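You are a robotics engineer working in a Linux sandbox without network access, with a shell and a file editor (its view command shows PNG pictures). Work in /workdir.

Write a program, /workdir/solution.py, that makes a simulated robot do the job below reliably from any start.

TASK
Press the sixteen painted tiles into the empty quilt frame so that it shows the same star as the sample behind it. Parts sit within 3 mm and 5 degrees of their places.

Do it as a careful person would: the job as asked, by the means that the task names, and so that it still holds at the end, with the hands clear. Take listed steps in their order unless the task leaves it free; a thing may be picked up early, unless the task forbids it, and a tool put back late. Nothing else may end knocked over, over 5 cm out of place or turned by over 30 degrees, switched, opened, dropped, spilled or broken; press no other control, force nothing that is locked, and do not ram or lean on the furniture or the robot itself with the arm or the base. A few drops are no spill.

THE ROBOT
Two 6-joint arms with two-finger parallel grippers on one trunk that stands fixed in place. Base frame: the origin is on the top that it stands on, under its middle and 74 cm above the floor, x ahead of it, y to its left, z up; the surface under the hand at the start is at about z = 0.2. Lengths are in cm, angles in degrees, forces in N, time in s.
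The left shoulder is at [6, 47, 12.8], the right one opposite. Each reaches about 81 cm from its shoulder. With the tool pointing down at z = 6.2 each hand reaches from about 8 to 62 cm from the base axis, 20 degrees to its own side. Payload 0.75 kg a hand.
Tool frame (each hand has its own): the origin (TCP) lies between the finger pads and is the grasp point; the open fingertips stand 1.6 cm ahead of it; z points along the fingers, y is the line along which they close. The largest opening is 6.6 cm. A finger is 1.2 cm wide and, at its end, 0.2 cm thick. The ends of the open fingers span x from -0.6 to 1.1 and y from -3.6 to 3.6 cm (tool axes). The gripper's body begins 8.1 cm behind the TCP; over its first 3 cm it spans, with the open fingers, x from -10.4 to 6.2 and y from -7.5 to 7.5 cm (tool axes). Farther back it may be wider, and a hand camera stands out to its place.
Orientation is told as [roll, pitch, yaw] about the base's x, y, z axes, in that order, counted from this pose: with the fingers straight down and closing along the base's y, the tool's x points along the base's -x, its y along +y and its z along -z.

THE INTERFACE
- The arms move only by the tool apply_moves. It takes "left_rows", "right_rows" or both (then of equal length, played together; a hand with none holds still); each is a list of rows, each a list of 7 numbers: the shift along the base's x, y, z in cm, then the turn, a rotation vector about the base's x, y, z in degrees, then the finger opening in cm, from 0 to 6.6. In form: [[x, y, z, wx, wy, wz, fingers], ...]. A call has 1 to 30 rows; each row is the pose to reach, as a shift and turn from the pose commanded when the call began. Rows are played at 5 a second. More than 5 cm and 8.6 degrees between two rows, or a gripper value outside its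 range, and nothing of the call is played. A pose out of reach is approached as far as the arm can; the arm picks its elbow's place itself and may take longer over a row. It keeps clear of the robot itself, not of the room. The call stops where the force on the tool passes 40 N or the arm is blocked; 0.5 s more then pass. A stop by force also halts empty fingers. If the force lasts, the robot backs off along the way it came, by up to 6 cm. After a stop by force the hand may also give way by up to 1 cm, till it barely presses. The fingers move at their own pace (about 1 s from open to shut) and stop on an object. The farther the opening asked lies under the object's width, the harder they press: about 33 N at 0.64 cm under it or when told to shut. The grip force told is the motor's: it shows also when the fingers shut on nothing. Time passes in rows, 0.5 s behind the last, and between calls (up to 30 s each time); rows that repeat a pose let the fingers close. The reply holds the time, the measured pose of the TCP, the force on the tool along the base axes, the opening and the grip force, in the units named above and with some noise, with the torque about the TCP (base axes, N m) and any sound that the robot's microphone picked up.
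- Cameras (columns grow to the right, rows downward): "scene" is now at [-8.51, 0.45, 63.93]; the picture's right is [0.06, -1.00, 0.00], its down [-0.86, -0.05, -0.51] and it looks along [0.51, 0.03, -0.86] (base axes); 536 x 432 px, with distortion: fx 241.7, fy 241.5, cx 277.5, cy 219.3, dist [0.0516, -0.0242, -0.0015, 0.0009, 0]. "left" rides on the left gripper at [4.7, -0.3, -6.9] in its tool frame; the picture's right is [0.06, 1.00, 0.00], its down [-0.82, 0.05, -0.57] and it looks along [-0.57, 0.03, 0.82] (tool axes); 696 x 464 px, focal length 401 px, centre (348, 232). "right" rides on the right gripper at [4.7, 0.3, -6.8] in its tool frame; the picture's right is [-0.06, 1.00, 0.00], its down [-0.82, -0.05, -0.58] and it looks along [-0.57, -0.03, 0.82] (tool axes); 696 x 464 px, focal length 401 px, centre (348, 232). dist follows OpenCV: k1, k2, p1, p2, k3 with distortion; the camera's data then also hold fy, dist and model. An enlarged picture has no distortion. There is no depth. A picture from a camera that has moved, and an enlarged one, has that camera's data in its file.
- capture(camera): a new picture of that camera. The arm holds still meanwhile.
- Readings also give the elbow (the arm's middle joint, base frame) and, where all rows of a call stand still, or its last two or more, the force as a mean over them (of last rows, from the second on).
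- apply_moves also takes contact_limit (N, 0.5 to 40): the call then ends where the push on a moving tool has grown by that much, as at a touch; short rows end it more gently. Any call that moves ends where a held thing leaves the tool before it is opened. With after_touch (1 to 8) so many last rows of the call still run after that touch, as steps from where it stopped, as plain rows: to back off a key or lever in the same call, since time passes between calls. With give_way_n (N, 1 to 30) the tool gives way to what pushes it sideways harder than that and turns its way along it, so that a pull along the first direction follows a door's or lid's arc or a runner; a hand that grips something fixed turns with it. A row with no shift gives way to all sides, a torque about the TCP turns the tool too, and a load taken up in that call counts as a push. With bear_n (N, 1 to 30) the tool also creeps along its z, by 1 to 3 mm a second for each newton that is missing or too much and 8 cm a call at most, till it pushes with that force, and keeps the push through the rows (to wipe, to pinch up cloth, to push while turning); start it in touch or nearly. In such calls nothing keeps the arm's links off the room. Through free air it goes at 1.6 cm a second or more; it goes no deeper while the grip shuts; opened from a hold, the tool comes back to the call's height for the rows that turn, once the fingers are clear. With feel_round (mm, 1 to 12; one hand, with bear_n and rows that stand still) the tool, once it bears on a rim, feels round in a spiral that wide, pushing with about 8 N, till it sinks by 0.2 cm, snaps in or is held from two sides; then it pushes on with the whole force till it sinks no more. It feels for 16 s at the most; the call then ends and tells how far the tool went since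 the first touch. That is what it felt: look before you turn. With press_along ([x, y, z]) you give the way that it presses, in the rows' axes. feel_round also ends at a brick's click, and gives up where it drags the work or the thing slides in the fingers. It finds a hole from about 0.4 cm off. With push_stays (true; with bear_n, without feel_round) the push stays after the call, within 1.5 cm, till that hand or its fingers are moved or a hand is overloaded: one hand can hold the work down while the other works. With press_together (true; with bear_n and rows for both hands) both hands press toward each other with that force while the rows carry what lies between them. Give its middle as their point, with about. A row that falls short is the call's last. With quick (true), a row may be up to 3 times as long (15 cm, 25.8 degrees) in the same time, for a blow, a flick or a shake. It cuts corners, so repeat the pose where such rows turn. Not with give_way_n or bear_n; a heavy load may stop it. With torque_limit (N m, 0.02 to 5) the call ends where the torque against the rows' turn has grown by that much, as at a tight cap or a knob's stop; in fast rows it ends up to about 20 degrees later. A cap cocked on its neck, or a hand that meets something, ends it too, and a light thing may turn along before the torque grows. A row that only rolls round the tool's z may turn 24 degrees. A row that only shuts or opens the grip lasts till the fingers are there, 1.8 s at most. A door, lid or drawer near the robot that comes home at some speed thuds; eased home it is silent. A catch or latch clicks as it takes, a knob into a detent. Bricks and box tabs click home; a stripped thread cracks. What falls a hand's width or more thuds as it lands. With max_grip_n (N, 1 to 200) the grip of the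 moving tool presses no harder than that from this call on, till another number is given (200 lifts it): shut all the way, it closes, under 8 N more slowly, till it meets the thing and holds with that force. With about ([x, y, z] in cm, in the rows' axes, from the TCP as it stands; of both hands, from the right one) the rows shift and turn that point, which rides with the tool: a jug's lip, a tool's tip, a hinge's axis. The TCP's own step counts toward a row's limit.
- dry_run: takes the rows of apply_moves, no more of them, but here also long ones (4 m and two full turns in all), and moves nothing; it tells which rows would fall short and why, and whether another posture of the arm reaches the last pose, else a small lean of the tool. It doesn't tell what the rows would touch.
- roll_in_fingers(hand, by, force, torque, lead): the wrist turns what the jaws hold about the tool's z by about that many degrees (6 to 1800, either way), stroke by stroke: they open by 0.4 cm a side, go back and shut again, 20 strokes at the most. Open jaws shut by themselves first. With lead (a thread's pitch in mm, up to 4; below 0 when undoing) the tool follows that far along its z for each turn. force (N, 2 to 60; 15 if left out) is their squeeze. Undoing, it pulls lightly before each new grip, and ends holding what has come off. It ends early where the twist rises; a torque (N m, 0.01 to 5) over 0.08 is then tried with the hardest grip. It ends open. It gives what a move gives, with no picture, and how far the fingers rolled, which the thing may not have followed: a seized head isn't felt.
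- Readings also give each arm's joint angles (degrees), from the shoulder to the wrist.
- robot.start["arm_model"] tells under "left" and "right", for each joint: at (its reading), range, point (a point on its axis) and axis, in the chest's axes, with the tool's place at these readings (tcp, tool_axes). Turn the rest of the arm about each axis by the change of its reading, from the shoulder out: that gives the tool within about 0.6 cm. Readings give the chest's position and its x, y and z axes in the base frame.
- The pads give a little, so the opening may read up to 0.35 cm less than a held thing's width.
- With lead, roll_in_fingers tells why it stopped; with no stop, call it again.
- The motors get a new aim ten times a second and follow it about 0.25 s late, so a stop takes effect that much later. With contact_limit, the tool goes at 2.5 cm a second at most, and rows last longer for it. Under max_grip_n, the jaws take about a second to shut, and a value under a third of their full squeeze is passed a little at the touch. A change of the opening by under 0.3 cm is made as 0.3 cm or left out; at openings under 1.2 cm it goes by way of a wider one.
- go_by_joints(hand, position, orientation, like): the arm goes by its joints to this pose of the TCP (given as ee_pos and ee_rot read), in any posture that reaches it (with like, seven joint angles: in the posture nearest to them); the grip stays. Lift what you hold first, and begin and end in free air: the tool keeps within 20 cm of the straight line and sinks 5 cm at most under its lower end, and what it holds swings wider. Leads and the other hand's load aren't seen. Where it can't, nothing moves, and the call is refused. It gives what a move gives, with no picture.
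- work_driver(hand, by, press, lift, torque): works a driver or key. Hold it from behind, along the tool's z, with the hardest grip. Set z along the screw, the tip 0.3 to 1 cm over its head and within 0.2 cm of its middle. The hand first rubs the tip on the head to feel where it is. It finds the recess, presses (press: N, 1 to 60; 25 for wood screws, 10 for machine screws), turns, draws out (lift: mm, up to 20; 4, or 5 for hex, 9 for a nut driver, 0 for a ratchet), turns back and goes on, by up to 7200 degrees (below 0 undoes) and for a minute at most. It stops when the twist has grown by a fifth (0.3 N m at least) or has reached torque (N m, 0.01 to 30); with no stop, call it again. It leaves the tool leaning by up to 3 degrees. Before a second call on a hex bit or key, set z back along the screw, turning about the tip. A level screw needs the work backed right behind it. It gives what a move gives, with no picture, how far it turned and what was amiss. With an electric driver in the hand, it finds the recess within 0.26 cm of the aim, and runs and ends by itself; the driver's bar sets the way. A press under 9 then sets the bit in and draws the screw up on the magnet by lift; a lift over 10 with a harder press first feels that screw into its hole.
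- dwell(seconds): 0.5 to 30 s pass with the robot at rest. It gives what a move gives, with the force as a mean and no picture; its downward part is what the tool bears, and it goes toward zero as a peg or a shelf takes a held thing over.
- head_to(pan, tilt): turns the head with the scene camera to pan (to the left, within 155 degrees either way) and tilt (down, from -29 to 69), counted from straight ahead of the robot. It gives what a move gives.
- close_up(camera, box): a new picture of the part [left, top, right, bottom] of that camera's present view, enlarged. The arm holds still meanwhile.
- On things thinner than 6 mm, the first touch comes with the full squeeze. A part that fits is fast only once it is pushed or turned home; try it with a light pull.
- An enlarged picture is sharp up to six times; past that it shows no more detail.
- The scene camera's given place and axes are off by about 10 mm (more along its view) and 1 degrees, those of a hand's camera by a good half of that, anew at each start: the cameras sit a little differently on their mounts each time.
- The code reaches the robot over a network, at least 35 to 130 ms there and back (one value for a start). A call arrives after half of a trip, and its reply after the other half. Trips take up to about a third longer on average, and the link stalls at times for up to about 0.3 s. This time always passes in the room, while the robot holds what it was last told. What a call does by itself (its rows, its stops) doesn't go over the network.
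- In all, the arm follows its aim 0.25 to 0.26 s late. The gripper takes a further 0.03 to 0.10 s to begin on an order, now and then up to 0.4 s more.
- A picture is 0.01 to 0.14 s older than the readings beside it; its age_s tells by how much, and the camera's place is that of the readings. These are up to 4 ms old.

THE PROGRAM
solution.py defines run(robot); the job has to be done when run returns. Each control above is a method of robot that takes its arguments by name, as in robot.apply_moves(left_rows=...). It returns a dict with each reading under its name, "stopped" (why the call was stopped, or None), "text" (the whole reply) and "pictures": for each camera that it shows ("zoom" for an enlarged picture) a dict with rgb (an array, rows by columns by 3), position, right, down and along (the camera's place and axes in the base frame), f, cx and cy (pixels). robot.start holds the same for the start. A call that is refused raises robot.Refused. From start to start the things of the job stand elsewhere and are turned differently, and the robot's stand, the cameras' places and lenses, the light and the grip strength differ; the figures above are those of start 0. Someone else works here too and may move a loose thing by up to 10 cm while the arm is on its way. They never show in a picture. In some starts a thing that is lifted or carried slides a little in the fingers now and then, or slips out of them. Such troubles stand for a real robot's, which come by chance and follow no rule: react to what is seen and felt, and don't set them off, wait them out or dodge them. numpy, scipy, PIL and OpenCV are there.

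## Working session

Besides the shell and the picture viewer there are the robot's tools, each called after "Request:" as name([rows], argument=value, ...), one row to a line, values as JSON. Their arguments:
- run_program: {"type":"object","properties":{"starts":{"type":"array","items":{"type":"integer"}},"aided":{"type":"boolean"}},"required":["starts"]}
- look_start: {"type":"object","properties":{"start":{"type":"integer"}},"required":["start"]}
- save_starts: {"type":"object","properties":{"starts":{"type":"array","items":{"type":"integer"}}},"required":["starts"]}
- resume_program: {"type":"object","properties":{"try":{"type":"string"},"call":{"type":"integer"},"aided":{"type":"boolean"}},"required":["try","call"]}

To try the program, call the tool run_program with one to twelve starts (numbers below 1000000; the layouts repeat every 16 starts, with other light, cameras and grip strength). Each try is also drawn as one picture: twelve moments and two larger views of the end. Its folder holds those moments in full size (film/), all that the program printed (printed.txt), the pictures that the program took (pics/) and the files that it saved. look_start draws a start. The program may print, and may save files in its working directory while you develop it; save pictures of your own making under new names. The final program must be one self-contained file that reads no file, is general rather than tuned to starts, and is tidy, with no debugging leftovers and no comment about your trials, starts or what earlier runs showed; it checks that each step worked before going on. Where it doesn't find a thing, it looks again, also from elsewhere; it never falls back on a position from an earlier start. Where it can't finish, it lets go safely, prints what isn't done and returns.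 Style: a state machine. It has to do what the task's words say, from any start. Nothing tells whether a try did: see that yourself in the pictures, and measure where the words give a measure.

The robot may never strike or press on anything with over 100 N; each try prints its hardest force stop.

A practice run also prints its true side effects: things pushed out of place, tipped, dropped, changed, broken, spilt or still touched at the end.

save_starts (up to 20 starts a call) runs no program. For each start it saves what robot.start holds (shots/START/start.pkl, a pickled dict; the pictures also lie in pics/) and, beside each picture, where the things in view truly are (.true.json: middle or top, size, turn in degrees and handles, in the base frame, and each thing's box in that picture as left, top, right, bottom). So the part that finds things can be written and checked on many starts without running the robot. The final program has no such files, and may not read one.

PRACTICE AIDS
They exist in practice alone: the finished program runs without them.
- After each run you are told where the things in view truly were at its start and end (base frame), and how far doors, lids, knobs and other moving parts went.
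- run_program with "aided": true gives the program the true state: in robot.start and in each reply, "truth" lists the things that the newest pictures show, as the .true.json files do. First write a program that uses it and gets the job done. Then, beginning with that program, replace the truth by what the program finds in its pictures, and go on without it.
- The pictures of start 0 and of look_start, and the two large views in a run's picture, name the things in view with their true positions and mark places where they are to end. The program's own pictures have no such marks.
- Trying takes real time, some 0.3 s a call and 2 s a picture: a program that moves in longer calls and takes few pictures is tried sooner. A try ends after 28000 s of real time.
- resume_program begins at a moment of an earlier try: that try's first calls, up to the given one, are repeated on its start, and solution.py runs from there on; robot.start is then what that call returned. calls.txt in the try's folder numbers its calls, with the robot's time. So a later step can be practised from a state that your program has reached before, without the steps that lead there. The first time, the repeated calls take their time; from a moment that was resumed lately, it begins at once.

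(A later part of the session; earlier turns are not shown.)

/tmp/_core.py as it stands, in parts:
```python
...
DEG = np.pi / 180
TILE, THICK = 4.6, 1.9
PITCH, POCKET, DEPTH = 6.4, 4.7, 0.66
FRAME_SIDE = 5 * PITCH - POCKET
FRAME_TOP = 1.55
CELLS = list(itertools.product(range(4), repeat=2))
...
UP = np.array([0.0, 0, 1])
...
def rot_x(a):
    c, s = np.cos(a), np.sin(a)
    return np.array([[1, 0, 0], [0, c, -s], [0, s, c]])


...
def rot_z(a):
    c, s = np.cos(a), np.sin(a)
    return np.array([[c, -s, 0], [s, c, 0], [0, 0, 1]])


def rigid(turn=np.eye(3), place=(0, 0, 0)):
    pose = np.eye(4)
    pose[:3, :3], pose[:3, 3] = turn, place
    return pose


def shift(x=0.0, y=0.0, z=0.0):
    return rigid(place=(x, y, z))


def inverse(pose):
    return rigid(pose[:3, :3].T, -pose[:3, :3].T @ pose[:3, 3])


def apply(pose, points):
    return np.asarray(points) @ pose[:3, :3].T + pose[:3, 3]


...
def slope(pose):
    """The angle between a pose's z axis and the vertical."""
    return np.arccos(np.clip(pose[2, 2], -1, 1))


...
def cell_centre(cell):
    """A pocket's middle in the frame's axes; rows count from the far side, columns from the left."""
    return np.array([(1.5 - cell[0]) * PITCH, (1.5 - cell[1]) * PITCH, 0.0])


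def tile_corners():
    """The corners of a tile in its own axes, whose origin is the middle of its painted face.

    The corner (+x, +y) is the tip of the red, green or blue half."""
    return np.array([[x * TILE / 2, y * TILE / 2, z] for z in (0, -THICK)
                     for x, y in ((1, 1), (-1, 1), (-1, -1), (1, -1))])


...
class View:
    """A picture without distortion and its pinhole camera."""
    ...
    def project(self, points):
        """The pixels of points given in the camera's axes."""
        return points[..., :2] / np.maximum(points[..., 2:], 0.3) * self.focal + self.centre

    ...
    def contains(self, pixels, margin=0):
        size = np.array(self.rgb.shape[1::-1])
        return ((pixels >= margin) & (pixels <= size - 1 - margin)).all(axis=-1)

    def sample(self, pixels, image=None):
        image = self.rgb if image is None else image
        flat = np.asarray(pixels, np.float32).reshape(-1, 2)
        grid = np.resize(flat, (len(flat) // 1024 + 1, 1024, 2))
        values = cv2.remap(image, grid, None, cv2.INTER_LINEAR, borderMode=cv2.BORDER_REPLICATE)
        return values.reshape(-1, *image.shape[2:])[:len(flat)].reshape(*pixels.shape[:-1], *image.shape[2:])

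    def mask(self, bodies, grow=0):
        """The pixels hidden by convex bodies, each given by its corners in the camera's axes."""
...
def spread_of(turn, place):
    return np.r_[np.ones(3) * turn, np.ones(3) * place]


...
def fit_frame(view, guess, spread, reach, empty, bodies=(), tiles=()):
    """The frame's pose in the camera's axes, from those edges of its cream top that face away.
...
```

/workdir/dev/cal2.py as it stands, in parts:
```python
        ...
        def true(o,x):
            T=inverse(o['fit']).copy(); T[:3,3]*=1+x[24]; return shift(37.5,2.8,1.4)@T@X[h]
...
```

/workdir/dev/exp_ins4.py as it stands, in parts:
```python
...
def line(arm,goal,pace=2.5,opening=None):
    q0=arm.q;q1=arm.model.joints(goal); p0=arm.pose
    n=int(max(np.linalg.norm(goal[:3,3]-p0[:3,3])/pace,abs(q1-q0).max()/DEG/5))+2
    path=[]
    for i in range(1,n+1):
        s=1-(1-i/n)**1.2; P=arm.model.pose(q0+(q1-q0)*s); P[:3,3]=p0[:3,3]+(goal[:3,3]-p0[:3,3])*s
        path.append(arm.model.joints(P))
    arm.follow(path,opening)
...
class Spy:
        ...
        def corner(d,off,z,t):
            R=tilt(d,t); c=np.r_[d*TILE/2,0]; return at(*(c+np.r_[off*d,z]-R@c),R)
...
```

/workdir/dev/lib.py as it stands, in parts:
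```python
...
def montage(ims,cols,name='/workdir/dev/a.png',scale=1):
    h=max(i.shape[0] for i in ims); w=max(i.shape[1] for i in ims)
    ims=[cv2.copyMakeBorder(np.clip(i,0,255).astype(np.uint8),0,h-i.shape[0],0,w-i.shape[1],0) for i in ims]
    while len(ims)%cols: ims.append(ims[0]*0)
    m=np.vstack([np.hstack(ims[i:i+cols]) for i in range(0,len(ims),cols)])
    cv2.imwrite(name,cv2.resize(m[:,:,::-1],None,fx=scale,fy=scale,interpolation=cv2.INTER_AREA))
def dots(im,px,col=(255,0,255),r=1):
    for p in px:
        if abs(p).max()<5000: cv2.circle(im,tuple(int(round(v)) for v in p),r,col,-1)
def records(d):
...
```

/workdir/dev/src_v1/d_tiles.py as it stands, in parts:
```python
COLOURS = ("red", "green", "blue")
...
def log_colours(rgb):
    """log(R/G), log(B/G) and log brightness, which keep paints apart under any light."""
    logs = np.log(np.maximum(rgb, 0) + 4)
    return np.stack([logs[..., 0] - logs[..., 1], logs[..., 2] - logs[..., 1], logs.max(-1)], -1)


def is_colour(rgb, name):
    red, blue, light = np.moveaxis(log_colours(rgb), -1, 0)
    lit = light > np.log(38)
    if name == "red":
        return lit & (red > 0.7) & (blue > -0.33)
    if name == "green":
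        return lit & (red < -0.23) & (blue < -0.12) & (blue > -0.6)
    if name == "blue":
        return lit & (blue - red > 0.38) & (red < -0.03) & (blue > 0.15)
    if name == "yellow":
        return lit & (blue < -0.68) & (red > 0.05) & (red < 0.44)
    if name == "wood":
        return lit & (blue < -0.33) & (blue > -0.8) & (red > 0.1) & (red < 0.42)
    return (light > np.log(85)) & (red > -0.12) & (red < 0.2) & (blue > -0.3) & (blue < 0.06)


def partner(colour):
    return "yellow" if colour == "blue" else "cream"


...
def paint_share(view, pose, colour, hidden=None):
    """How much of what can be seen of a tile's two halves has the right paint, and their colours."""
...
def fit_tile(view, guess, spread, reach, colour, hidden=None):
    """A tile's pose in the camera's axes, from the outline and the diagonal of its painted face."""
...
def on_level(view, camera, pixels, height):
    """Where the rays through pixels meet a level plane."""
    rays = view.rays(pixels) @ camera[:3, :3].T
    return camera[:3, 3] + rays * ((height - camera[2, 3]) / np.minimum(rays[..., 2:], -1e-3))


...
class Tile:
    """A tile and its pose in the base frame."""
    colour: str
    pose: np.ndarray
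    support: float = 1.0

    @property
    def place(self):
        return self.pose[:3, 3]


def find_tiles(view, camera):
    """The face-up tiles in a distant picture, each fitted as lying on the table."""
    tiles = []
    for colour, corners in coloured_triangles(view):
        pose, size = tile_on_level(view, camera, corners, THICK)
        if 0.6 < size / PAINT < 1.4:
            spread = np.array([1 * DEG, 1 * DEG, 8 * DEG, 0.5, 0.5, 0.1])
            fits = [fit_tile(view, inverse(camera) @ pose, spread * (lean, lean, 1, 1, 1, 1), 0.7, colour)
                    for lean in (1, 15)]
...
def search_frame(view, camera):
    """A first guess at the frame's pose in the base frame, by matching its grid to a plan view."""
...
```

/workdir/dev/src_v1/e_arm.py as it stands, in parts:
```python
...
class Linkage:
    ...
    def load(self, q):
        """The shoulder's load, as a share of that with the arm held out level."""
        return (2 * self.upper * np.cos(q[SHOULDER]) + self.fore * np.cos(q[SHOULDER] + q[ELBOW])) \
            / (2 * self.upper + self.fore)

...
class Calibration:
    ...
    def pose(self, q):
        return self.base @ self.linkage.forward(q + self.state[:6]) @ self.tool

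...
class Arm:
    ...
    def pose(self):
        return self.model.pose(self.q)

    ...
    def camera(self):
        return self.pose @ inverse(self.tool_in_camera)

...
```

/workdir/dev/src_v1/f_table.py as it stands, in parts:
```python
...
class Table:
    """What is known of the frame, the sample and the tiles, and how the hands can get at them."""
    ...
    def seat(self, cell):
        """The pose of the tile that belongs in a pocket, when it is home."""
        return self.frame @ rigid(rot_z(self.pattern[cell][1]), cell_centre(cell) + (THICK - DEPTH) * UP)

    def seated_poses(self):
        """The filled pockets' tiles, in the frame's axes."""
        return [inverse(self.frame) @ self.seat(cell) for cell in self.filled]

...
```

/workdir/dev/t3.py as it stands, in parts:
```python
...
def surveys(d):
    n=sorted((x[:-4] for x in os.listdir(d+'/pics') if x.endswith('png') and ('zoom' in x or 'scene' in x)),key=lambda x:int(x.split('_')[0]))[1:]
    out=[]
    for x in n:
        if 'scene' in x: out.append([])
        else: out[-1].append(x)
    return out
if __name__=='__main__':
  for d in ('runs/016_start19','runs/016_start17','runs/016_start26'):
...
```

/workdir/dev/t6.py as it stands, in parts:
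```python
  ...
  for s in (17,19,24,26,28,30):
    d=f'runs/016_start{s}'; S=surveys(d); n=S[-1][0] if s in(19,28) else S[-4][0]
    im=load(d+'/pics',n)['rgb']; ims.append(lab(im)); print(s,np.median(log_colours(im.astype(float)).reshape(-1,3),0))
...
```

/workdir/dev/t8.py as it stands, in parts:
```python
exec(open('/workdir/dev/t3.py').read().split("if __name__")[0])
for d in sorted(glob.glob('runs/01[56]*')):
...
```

```bash
cd /workdir; git mv 2>/dev/null; mv src/f_table.py src/g_table.py; mv src/e_arm.py src/f_arm.py
cat > src/e_strays.py <<'E'
# ---------------------------------------------------------------- strays: tiles that have fallen anyhow

SURFACES = COLOURS + ("yellow", "wood", "cream")
WOOD, PLAIN = SURFACES.index("wood"), SURFACES.index("cream")
BACK = rigid(rot_x(np.pi), -THICK * UP)
RESTING = [np.eye(3), rot_x(np.pi)] + [rot_x(np.pi / 2) @ rot_z(quarter * np.pi / 2) for quarter in range(4)]


def surface_points():
    """Points spread evenly over a tile, from its centre, with their normals and parts (colour, partner, wood)."""
    grid = (np.arange(8) - 3.5) * TILE / 8
    rows = [((u, v, THICK / 2), UP, int(u + v < 0)) for u in grid for v in grid if abs(u + v) > 0.1]
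    rows += [((u, v, -THICK / 2), -UP, 2) for u in grid for v in grid]
    rows += [(normal * TILE / 2 + np.cross(UP, normal) * u + level * THICK / 3 * UP, normal, 2)
             for normal in SIDES for u in grid for level in (-1, 0, 1)]
    return [np.array(column) for column in zip(*rows)]


SURFACE_POINTS, SURFACE_NORMALS, SURFACE_PARTS = surface_points()


def surfaces_seen(view):
    """What each pixel shows, as an index into SURFACES. All that is grey counts as cream."""
    smooth = cv2.GaussianBlur(view.rgb, (0, 0), 0.9)
    red, blue, light = np.moveaxis(log_colours(smooth), -1, 0)
    warmth = red - blue
    wood = (warmth > np.percentile(warmth[np.abs(warmth) < 0.3], 30) + 0.27) & (light > np.log(45))
    return np.select([is_colour(smooth, name) for name in SURFACES[:WOOD]] + [wood], range(PLAIN), PLAIN)


def surfaces_expected(view, camera, frame, tiles):
    """What each pixel would show if there were only the frame and these tiles."""
    square = tile_corners()[:4] / TILE
    rim = apply(frame, square * FRAME_SIDE)
    parts = [("wood", np.r_[rim, rim - FRAME_TOP * UP]), ("cream", rim)]
    parts += [("wood", apply(frame, square * POCKET + cell_centre(cell))) for cell in CELLS]
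    for tile in sorted(tiles, key=lambda tile: tile.place[2]):
        corners = apply(tile.pose, tile_corners())
        parts.append(("wood", corners))
        if tile.colour is not None:
            parts += [(tile.colour, corners[[3, 0, 1]]), (partner(tile.colour), corners[1:4])]
    expected = np.full(view.rgb.shape[:2], PLAIN)
    for name, corners in parts:
        expected[view.mask([apply(inverse(camera), corners)]) > 0] = SURFACES.index(name)
    return expected


class Surprise:
    """What a picture shows that the frame and the known tiles don't account for.

    It holds a map for each surface: 1 where that shows unexpected, -1 where another shows, else 0."""

    def __init__(self, view, camera, frame, tiles, hidden):
        self.view, self.camera, self.eye = view, camera, camera[:3, 3]
        self.scale = view.focal * abs(camera[2, 2]) / (camera[2, 3] - THICK)
        seen, expected = surfaces_seen(view), surfaces_expected(view, camera, frame, tiles)
        self.maps = np.stack([np.where(seen == index, 1.0 - cv2.dilate(np.uint8(expected == index), self.disc(0.2)), -1)
                              for index in range(len(SURFACES))], -1).astype(np.float32) * (hidden == 0)[..., None]

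    def disc(self, radius):
        return cv2.getStructuringElement(cv2.MORPH_ELLIPSE, (2 * round(radius * self.scale) + 1,) * 2)

    def patches(self):
        """Each sizeable patch of unexpected wood or paint, as points at the height of a tile's face."""
        odd = np.uint8(self.maps[..., :PLAIN].max(-1) > 0)
        odd = cv2.morphologyEx(cv2.morphologyEx(odd, cv2.MORPH_CLOSE, self.disc(0.2)), cv2.MORPH_OPEN, self.disc(0.4))
        count, labels = cv2.connectedComponents(odd)
        patches = [np.argwhere(labels == label)[:, ::-1] for label in range(1, count)]
        return [on_level(self.view, self.camera, pixels, THICK)
                for pixels in patches if len(pixels) > 2.5 * self.scale ** 2]

    def fit_block(self, colour, start, low, high):
        """The tile pose that best accounts for the surprise, by a random search that narrows down.

        low and high bound the change from a start pose: three turns about the base's axes, a level
        shift and a lift of the lowest corner. Returns the area accounted for (cm^2) and the tile."""
        maps = self.maps[..., [SURFACES.index(name) for name in (colour, partner(colour), "wood")]]
        maps = cv2.GaussianBlur(maps, (0, 0), 0.22 * self.scale)
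        centre, half = apply(start, -THICK / 2 * UP), np.array([TILE, TILE, THICK]) / 2

        def placed(moves):
            turns = Rotation.from_euler("zyx", moves[:, 2::-1]).as_matrix() @ start[:3, :3]
            heights = centre[2] + moves[:, 5] + (np.abs(turns[:, 2]) - np.abs(start[2, :3])) @ half
            rays = centre + moves[:, 3:] * (1, 1, 0) - self.eye
            return turns, self.eye + rays * ((heights - self.eye[2]) / rays[:, 2])[:, None]

        def areas_and_gains(turns, centres):
            points = centres[:, None] + SURFACE_POINTS @ turns.transpose(0, 2, 1)
            sights = (self.eye - points) / np.linalg.norm(self.eye - centre)
            facing = (SURFACE_NORMALS @ turns.transpose(0, 2, 1) * sights).sum(-1).clip(0)
            pixels = self.view.project(apply(inverse(self.camera), points))
            gains = self.view.sample(pixels, maps)[:, np.arange(len(SURFACE_PARTS)), SURFACE_PARTS]
            return facing / np.linalg.norm(sights, axis=-1) ** 3 * self.view.contains(pixels) / 3, gains

        random = np.random.default_rng(0)
        moves = random.uniform(low, high, (1000, 6))
        moves[::2, [0, 1, 5]] = 0
        for width in 0.8 * 0.75 ** np.arange(12):
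            areas, gains = areas_and_gains(*placed(moves))
            scores = (areas * gains).sum(1) * (1 - 0.2 * np.hypot(*moves[:, :2].T) - 0.03 * np.abs(moves[:, 5]))
            best = moves[np.argsort(-scores)[:20]]
            steps = random.normal(size=(300, 6)) * random.integers(2, size=(300, 6)) * spread_of(15 * DEG, 1) * width
            moves = np.r_[best, np.clip(np.repeat(best, 15, axis=0) + steps, low, high)]
        turns, centres = placed(moves[:1])
        areas, gains = areas_and_gains(turns, centres)
        support = areas[gains > -0.5].sum() / max(areas.sum(), 1)
        return scores.max(), Tile(colour, rigid(turns[0], centres[0]) @ shift(z=THICK / 2), support)

    def find_stray(self, place):
        """The tile near a place, however it lies, or None. Its colour is None unless it faces up."""
        low, high = (-0.6, -0.6, -np.pi, -3.5, -3.5, 0), (0.6, 0.6, np.pi, 3.5, 3.5, 3)
        fits = []
        for colour, turn in itertools.product(COLOURS, RESTING):
            start = rigid(turn, place)
            start[2, 3] -= apply(start, tile_corners())[:, 2].min()
            fits.append(self.fit_block(colour, start, low, high))
        area, tile = max(fits, key=lambda fit: fit[0])
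        if area < 4 or tile.support < 0.8:
            return None
        if not tile.face_up:
            return Tile(None, tile.pose)
        fit = fit_tile(self.view, inverse(self.camera) @ tile.pose, spread_of(15 * DEG, 1), 0.7, tile.colour)
        return Tile(tile.colour, self.camera @ fit.pose, fit.support) if fit.support > 0.5 else None


E
python3 - <<'E'
import re
p='/workdir/src/d_tiles.py'; s=open(p).read()
s=s.replace('''    if name == "wood":
        return lit & (blue < -0.33) & (blue > -0.8) & (red > 0.1) & (red < 0.42)
''','')
s=s.replace('''    """A tile and its pose in the base frame."""''','''    """A tile and its pose in the base frame; its colour is None unless it faces up."""''')
s=s.replace('''        return self.pose[:3, 3]

''','''        return self.pose[:3, 3]

    @property
    def face_up(self):
        return slope(self.pose) < 48 * DEG

    @property
    def face_down(self):
        return slope(self.pose) > 132 * DEG

''',1)
open(p,'w').write(s)
E
cat > dev/t9.py <<'E'
exec(open('/workdir/dev/t3.py').read().split("if __name__")[0])
def draw(im,v,cam,t,col=(255,0,255)):
    px=v.project(apply(inverse(cam)@t.pose,tile_corners())).round().astype(np.int32)
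    cv2.polylines(im,[px[4:]],True,(0,255,255),1)
    for i in range(4): cv2.line(im,tuple(px[i]),tuple(px[i+4]),(0,255,255),1)
    cv2.polylines(im,[px[:4]],True,col,1)
if __name__=='__main__':
  ims=[]
  for s in (17,19,24,26,28,30):
    d=f'runs/016_start{s}'; S=surveys(d); n=S[-1][0] if s in(19,28) else S[-4][0]
    R=records(d); T=Table(); T.frame=frame=R[-1]['frame']; T.pattern=R[-1]['pattern']
    v0=View(load(d+'/pics',S[0][0])); fit=fit_frame(v0,inverse(v0.pose)@search_frame(v0,v0.pose),spread_of(1.5*DEG,1.5),1.0,CELLS); mount=inverse(v0.pose)@frame@inverse(fit.pose)
    v=View(load(d+'/pics',n)); cam=v.pose@mount
    sh={c:paint_share(v,inverse(cam)@T.seat(c),T.pattern[c][0])[0] for c in CELLS}
    T.filled={c for c in CELLS if sh[c]>.1 }
    fit=fit_frame(v,inverse(cam)@frame,spread_of(.5*DEG,.5),.35,CELLS,tiles=T.seated_poses()); cam=frame@inverse(fit.pose)
    sh={c:paint_share(v,inverse(cam)@T.seat(c),T.pattern[c][0])[0] for c in CELLS}
    print(s,round(fit.support,2),np.array(list(sh.values())))
    su=Surprise(v,cam,frame,[Tile(T.pattern[c][0],T.seat(c)) for c in T.filled],np.zeros(v.rgb.shape[:2]))
    im=v.rgb.astype(np.uint8).copy()
    for p in su.patches():
        dots(im,v.project(apply(inverse(cam),p[::12])),(255,255,255),0)
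        if p.mean(0)[0]>frame[0,3]+14: continue
        t0=time.time(); t=su.find_stray(p.mean(0)); print('  ',p.mean(0),len(p)/su.scale**2,t and (t.colour,t.place,slope(t.pose)/DEG,apply(t.pose,tile_corners())[:,2].min()),round(time.time()-t0,1))
        if t: draw(im,v,cam,t)
    ims.append(im)
  montage(ims,3,scale=1)
E
python3 dev/t9.py
```

```text
17 0.93 [1.   1.   1.   1.   1.   0.   0.89 0.11 1.   1.   1.   1.   1.   1.   1.   1.  ]
   [33.64 -4.    1.9 ] 21.197099655150563 ('blue', array([33.41, -3.93,  2.61]), np.float64(5.849059446602829), np.float64(0.3838542323944072)) 2.3
19 0.86 [1.   0.   0.   0.   0.67 1.   0.09 0.6  1.   1.   1.   1.   1.   1.   1.   1.  ]
   [ 40.34 -10.87   1.9 ] 9.958771258867179 ('green', array([40.3 , -9.22,  2.74]), np.float64(4.6315732797927085), np.float64(0.6071214629620361)) 2.3
   [40.78 -5.56  1.9 ] 3.5207777177813258 ('green', array([40.29, -9.22,  2.75]), np.float64(4.3065983711205975), np.float64(0.6122119738946914)) 2.3
   [40.14  4.41  1.9 ] 7.276273950081406 ('red', array([42.35,  4.8 ,  3.  ]), np.float64(2.3336094004412584), np.float64(0.981805226962357)) 2.4
   [ 33.44 -18.4    1.9 ] 18.10685683430396 ('red', array([ 33.8 , -18.88,   3.14]), np.float64(31.412029433909016), np.float64(-0.011441744135622933)) 2.3
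24 0.93 [1.   1.   0.   0.53 1.   0.   1.   0.31 1.   1.   1.   1.   1.   1.   1.   1.  ]
   [ 41.91 -13.56   1.9 ] 20.53020503514844 ('blue', array([ 42.45, -13.65,   2.38]), np.float64(5.989639249283137), np.float64(0.18878768098651744)) 2.3
   [ 31.66 -23.86   1.9 ] 21.477752959847603 (None, array([ 32.3 , -24.16,   0.  ]), np.float64(179.93793457521605), np.float64(-3.161533534967731e-16)) 2.5
26 0.92 [0. 1. 1. 1. 0. 1. 1. 1. 1. 1. 1. 1. 1. 1. 1. 1.]
   [28.16  8.22  1.9 ] 21.867346440698316 (None, array([28.73,  8.32,  0.  ]), np.float64(179.957636629371), np.float64(-4.98732999343332e-16)) 2.5
   [ 14.55 -10.77   1.9 ] 27.619883848468632 (None, array([ 14.94, -10.88,   0.  ]), np.float64(179.96321763432897), np.float64(1.790017786773568e-15)) 2.8
28 0.95 [1. 1. 1. 1. 1. 1. 1. 1. 1. 1. 1. 1. 1. 1. 1. 1.]
30 0.91 [1. 0. 1. 0. 0. 0. 1. 1. 1. 1. 1. 1. 1. 0. 1. 1.]
   [37.72 22.47  1.9 ] 13.927025192235739 (None, array([37.99, 21.59,  2.3 ]), np.float64(89.94654132908408), np.float64(1.7763568394002505e-15)) 2.4
   [35.14 28.4   1.9 ] 16.71508552623908 (None, array([35.  , 29.11,  2.81]), np.float64(81.35802124804702), np.float64(-2.6645352591003757e-15)) 2.4
   [28.19 24.57  1.9 ] 26.088278839602694 (None, array([28.45, 24.86,  0.07]), np.float64(178.71967182264518), np.float64(6.106226635438361e-16)) 2.4
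   [28.74 19.02  1.9 ] 15.042249325837075 (None, array([28.25, 23.88,  2.32]), np.float64(90.52242992668425), np.float64(-2.220446049250313e-15)) 2.4
```

View /workdir/dev/a.png

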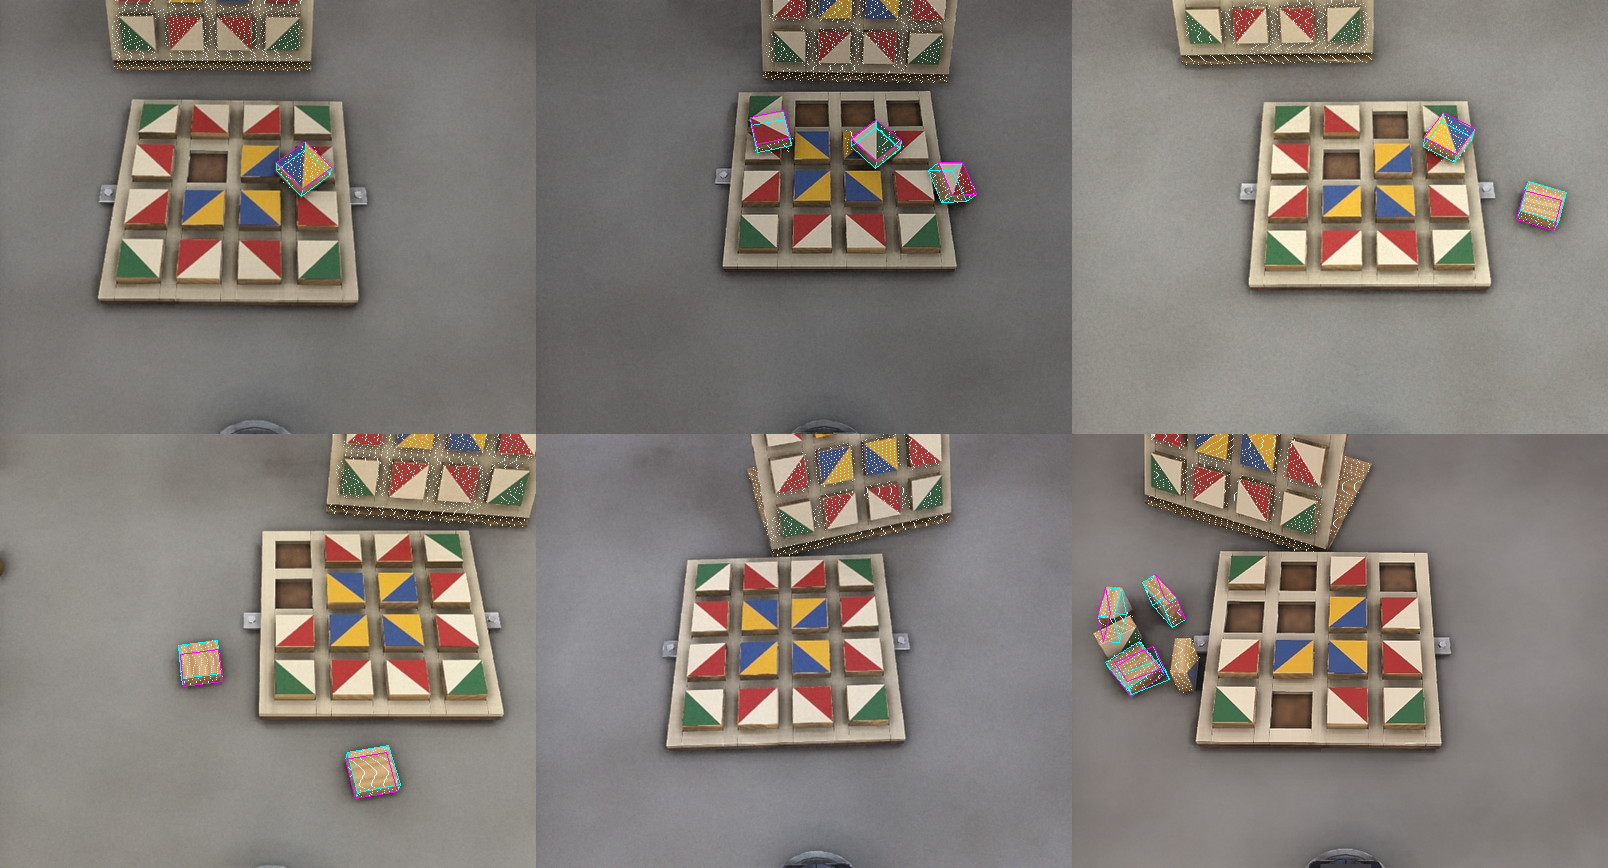

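```bash
cd /workdir; ls shots/1 shots/1/pics; python3 - <<'E'
import json
j=json.load(open('/workdir/shots/1/pics/000_scene.true.json'))
j=j if isinstance(j,list) else list(j.values())[0]
print([ (x.get('name'),x.get('middle') or x.get('top')) for x in j if 'tile' not in x.get('name','')])
E
cat > dev/t5.py <<'E'
exec(open('/workdir/dev/t3.py').read().split("if __name__")[0])
for d in sorted(glob.glob('runs/01[56]*')):
    R=records(d); T=Table(); T.frame=frame=R[-1]['frame']; T.pattern=R[-1]['pattern']
    calls=[int(c) for c in re.findall(r'SURVEY t=\d+ call=(\d+)',open(d+'/trace.txt').read())]
    S=surveys(d); v=View(load(d+'/pics',S[0][0])); g=search_frame(v,v.pose); fit=fit_frame(v,inverse(v.pose)@g,spread_of(1.5*DEG,1.5),1.0,CELLS); mount=inverse(v.pose)@frame@inverse(fit.pose)
    seen=(v.pose@fit.pose)[:3,3]; e=v.pose[:3,3]; ray=e+(seen-e)*(e[2]-FRAME_TOP)/(e[2]-seen[2])
    out=[]
    for k,(names,call) in enumerate(zip(S,calls)):
        v=View(load(d+'/pics',names[0])); prv=[r for r in R if r['call']>call]; T.filled=(prv[0] if prv else R[-1])['filled']
        cam=v.pose@mount
        fit=fit_frame(v,inverse(cam)@frame,spread_of(.5*DEG,.5),.45,CELLS,tiles=T.seated_poses()); out.append(fit.support)
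    print(d[5:],seen,ray,'least supports',np.sort(out)[:3])
E
python3 dev/t5.py
```

```text
shots/1:
pics
start.pkl

shots/1/pics:
000_left.json
000_left.png
000_left.true.json
000_right.json
000_right.png
000_right.true.json
000_scene.json
000_scene.png
000_scene.true.json
015_start10 [35.13 -9.71  0.13] [34.18 -9.5   1.55] least supports [0.95 1.  ]
015_start11 [36.5  -2.55  1.22] [36.26 -2.54  1.55] least supports [0.92 1.   1.  ]
015_start12 [32.53  4.56  1.62] [32.57  4.57  1.55] least supports [0.78 0.94 1.  ]
015_start13 [35.16 -3.16  0.52] [34.47 -3.11  1.55] least supports [0.88 1.  ]
015_start14 [29.13  4.07  2.11] [29.46  4.11  1.55] least supports [0.91 0.93 0.98]
015_start15 [34.6  -1.56  1.67] [34.68 -1.56  1.55] least supports [0.94 1.  ]
015_start5 [36.23 -1.27  1.85] [36.44 -1.28  1.55] least supports [0.82 1.   1.  ]
015_start6 [30.27  1.66  1.48] [30.23  1.66  1.55] least supports [0.9  0.95 1.  ]
015_start7 [36.3  -2.32  1.77] [36.46 -2.32  1.55] least supports [0.78 1.  ]
015_start8 [37.04 -1.81  0.16] [36.07 -1.77  1.55] least supports [0.94 0.99 1.  ]
015_start9 [35.69 -1.01  1.27] [35.5  -1.    1.55] least supports [0.94 0.96 0.99]
016_start17 [30.54  4.4   5.43] [33.06  4.69  1.55] least supports [0.89 0.89 0.91]
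016_start19 [36.27 -3.9   0.98] [35.87 -3.86  1.55] least supports [0.84 0.88 0.91]
016_start24 [35.04 -3.03  0.43] [34.28 -2.97  1.55] least supports [0.84 0.86 0.9 ]
016_start26 [ 35.2  -12.44   1.46] [ 35.14 -12.42   1.55] least supports [0.84 0.87 0.87]
016_start28 [31.8   2.8  -0.27] [30.68  2.72  1.55] least supports [0.91 0.92 0.92]
016_start30 [32.36  2.76  0.46] [31.68  2.71  1.55] least supports [0.89 0.9  0.93]Traceback (most recent call last):
  File "<stdin>", line 4, in <module>
TypeError: 'float' object is not iterable
```

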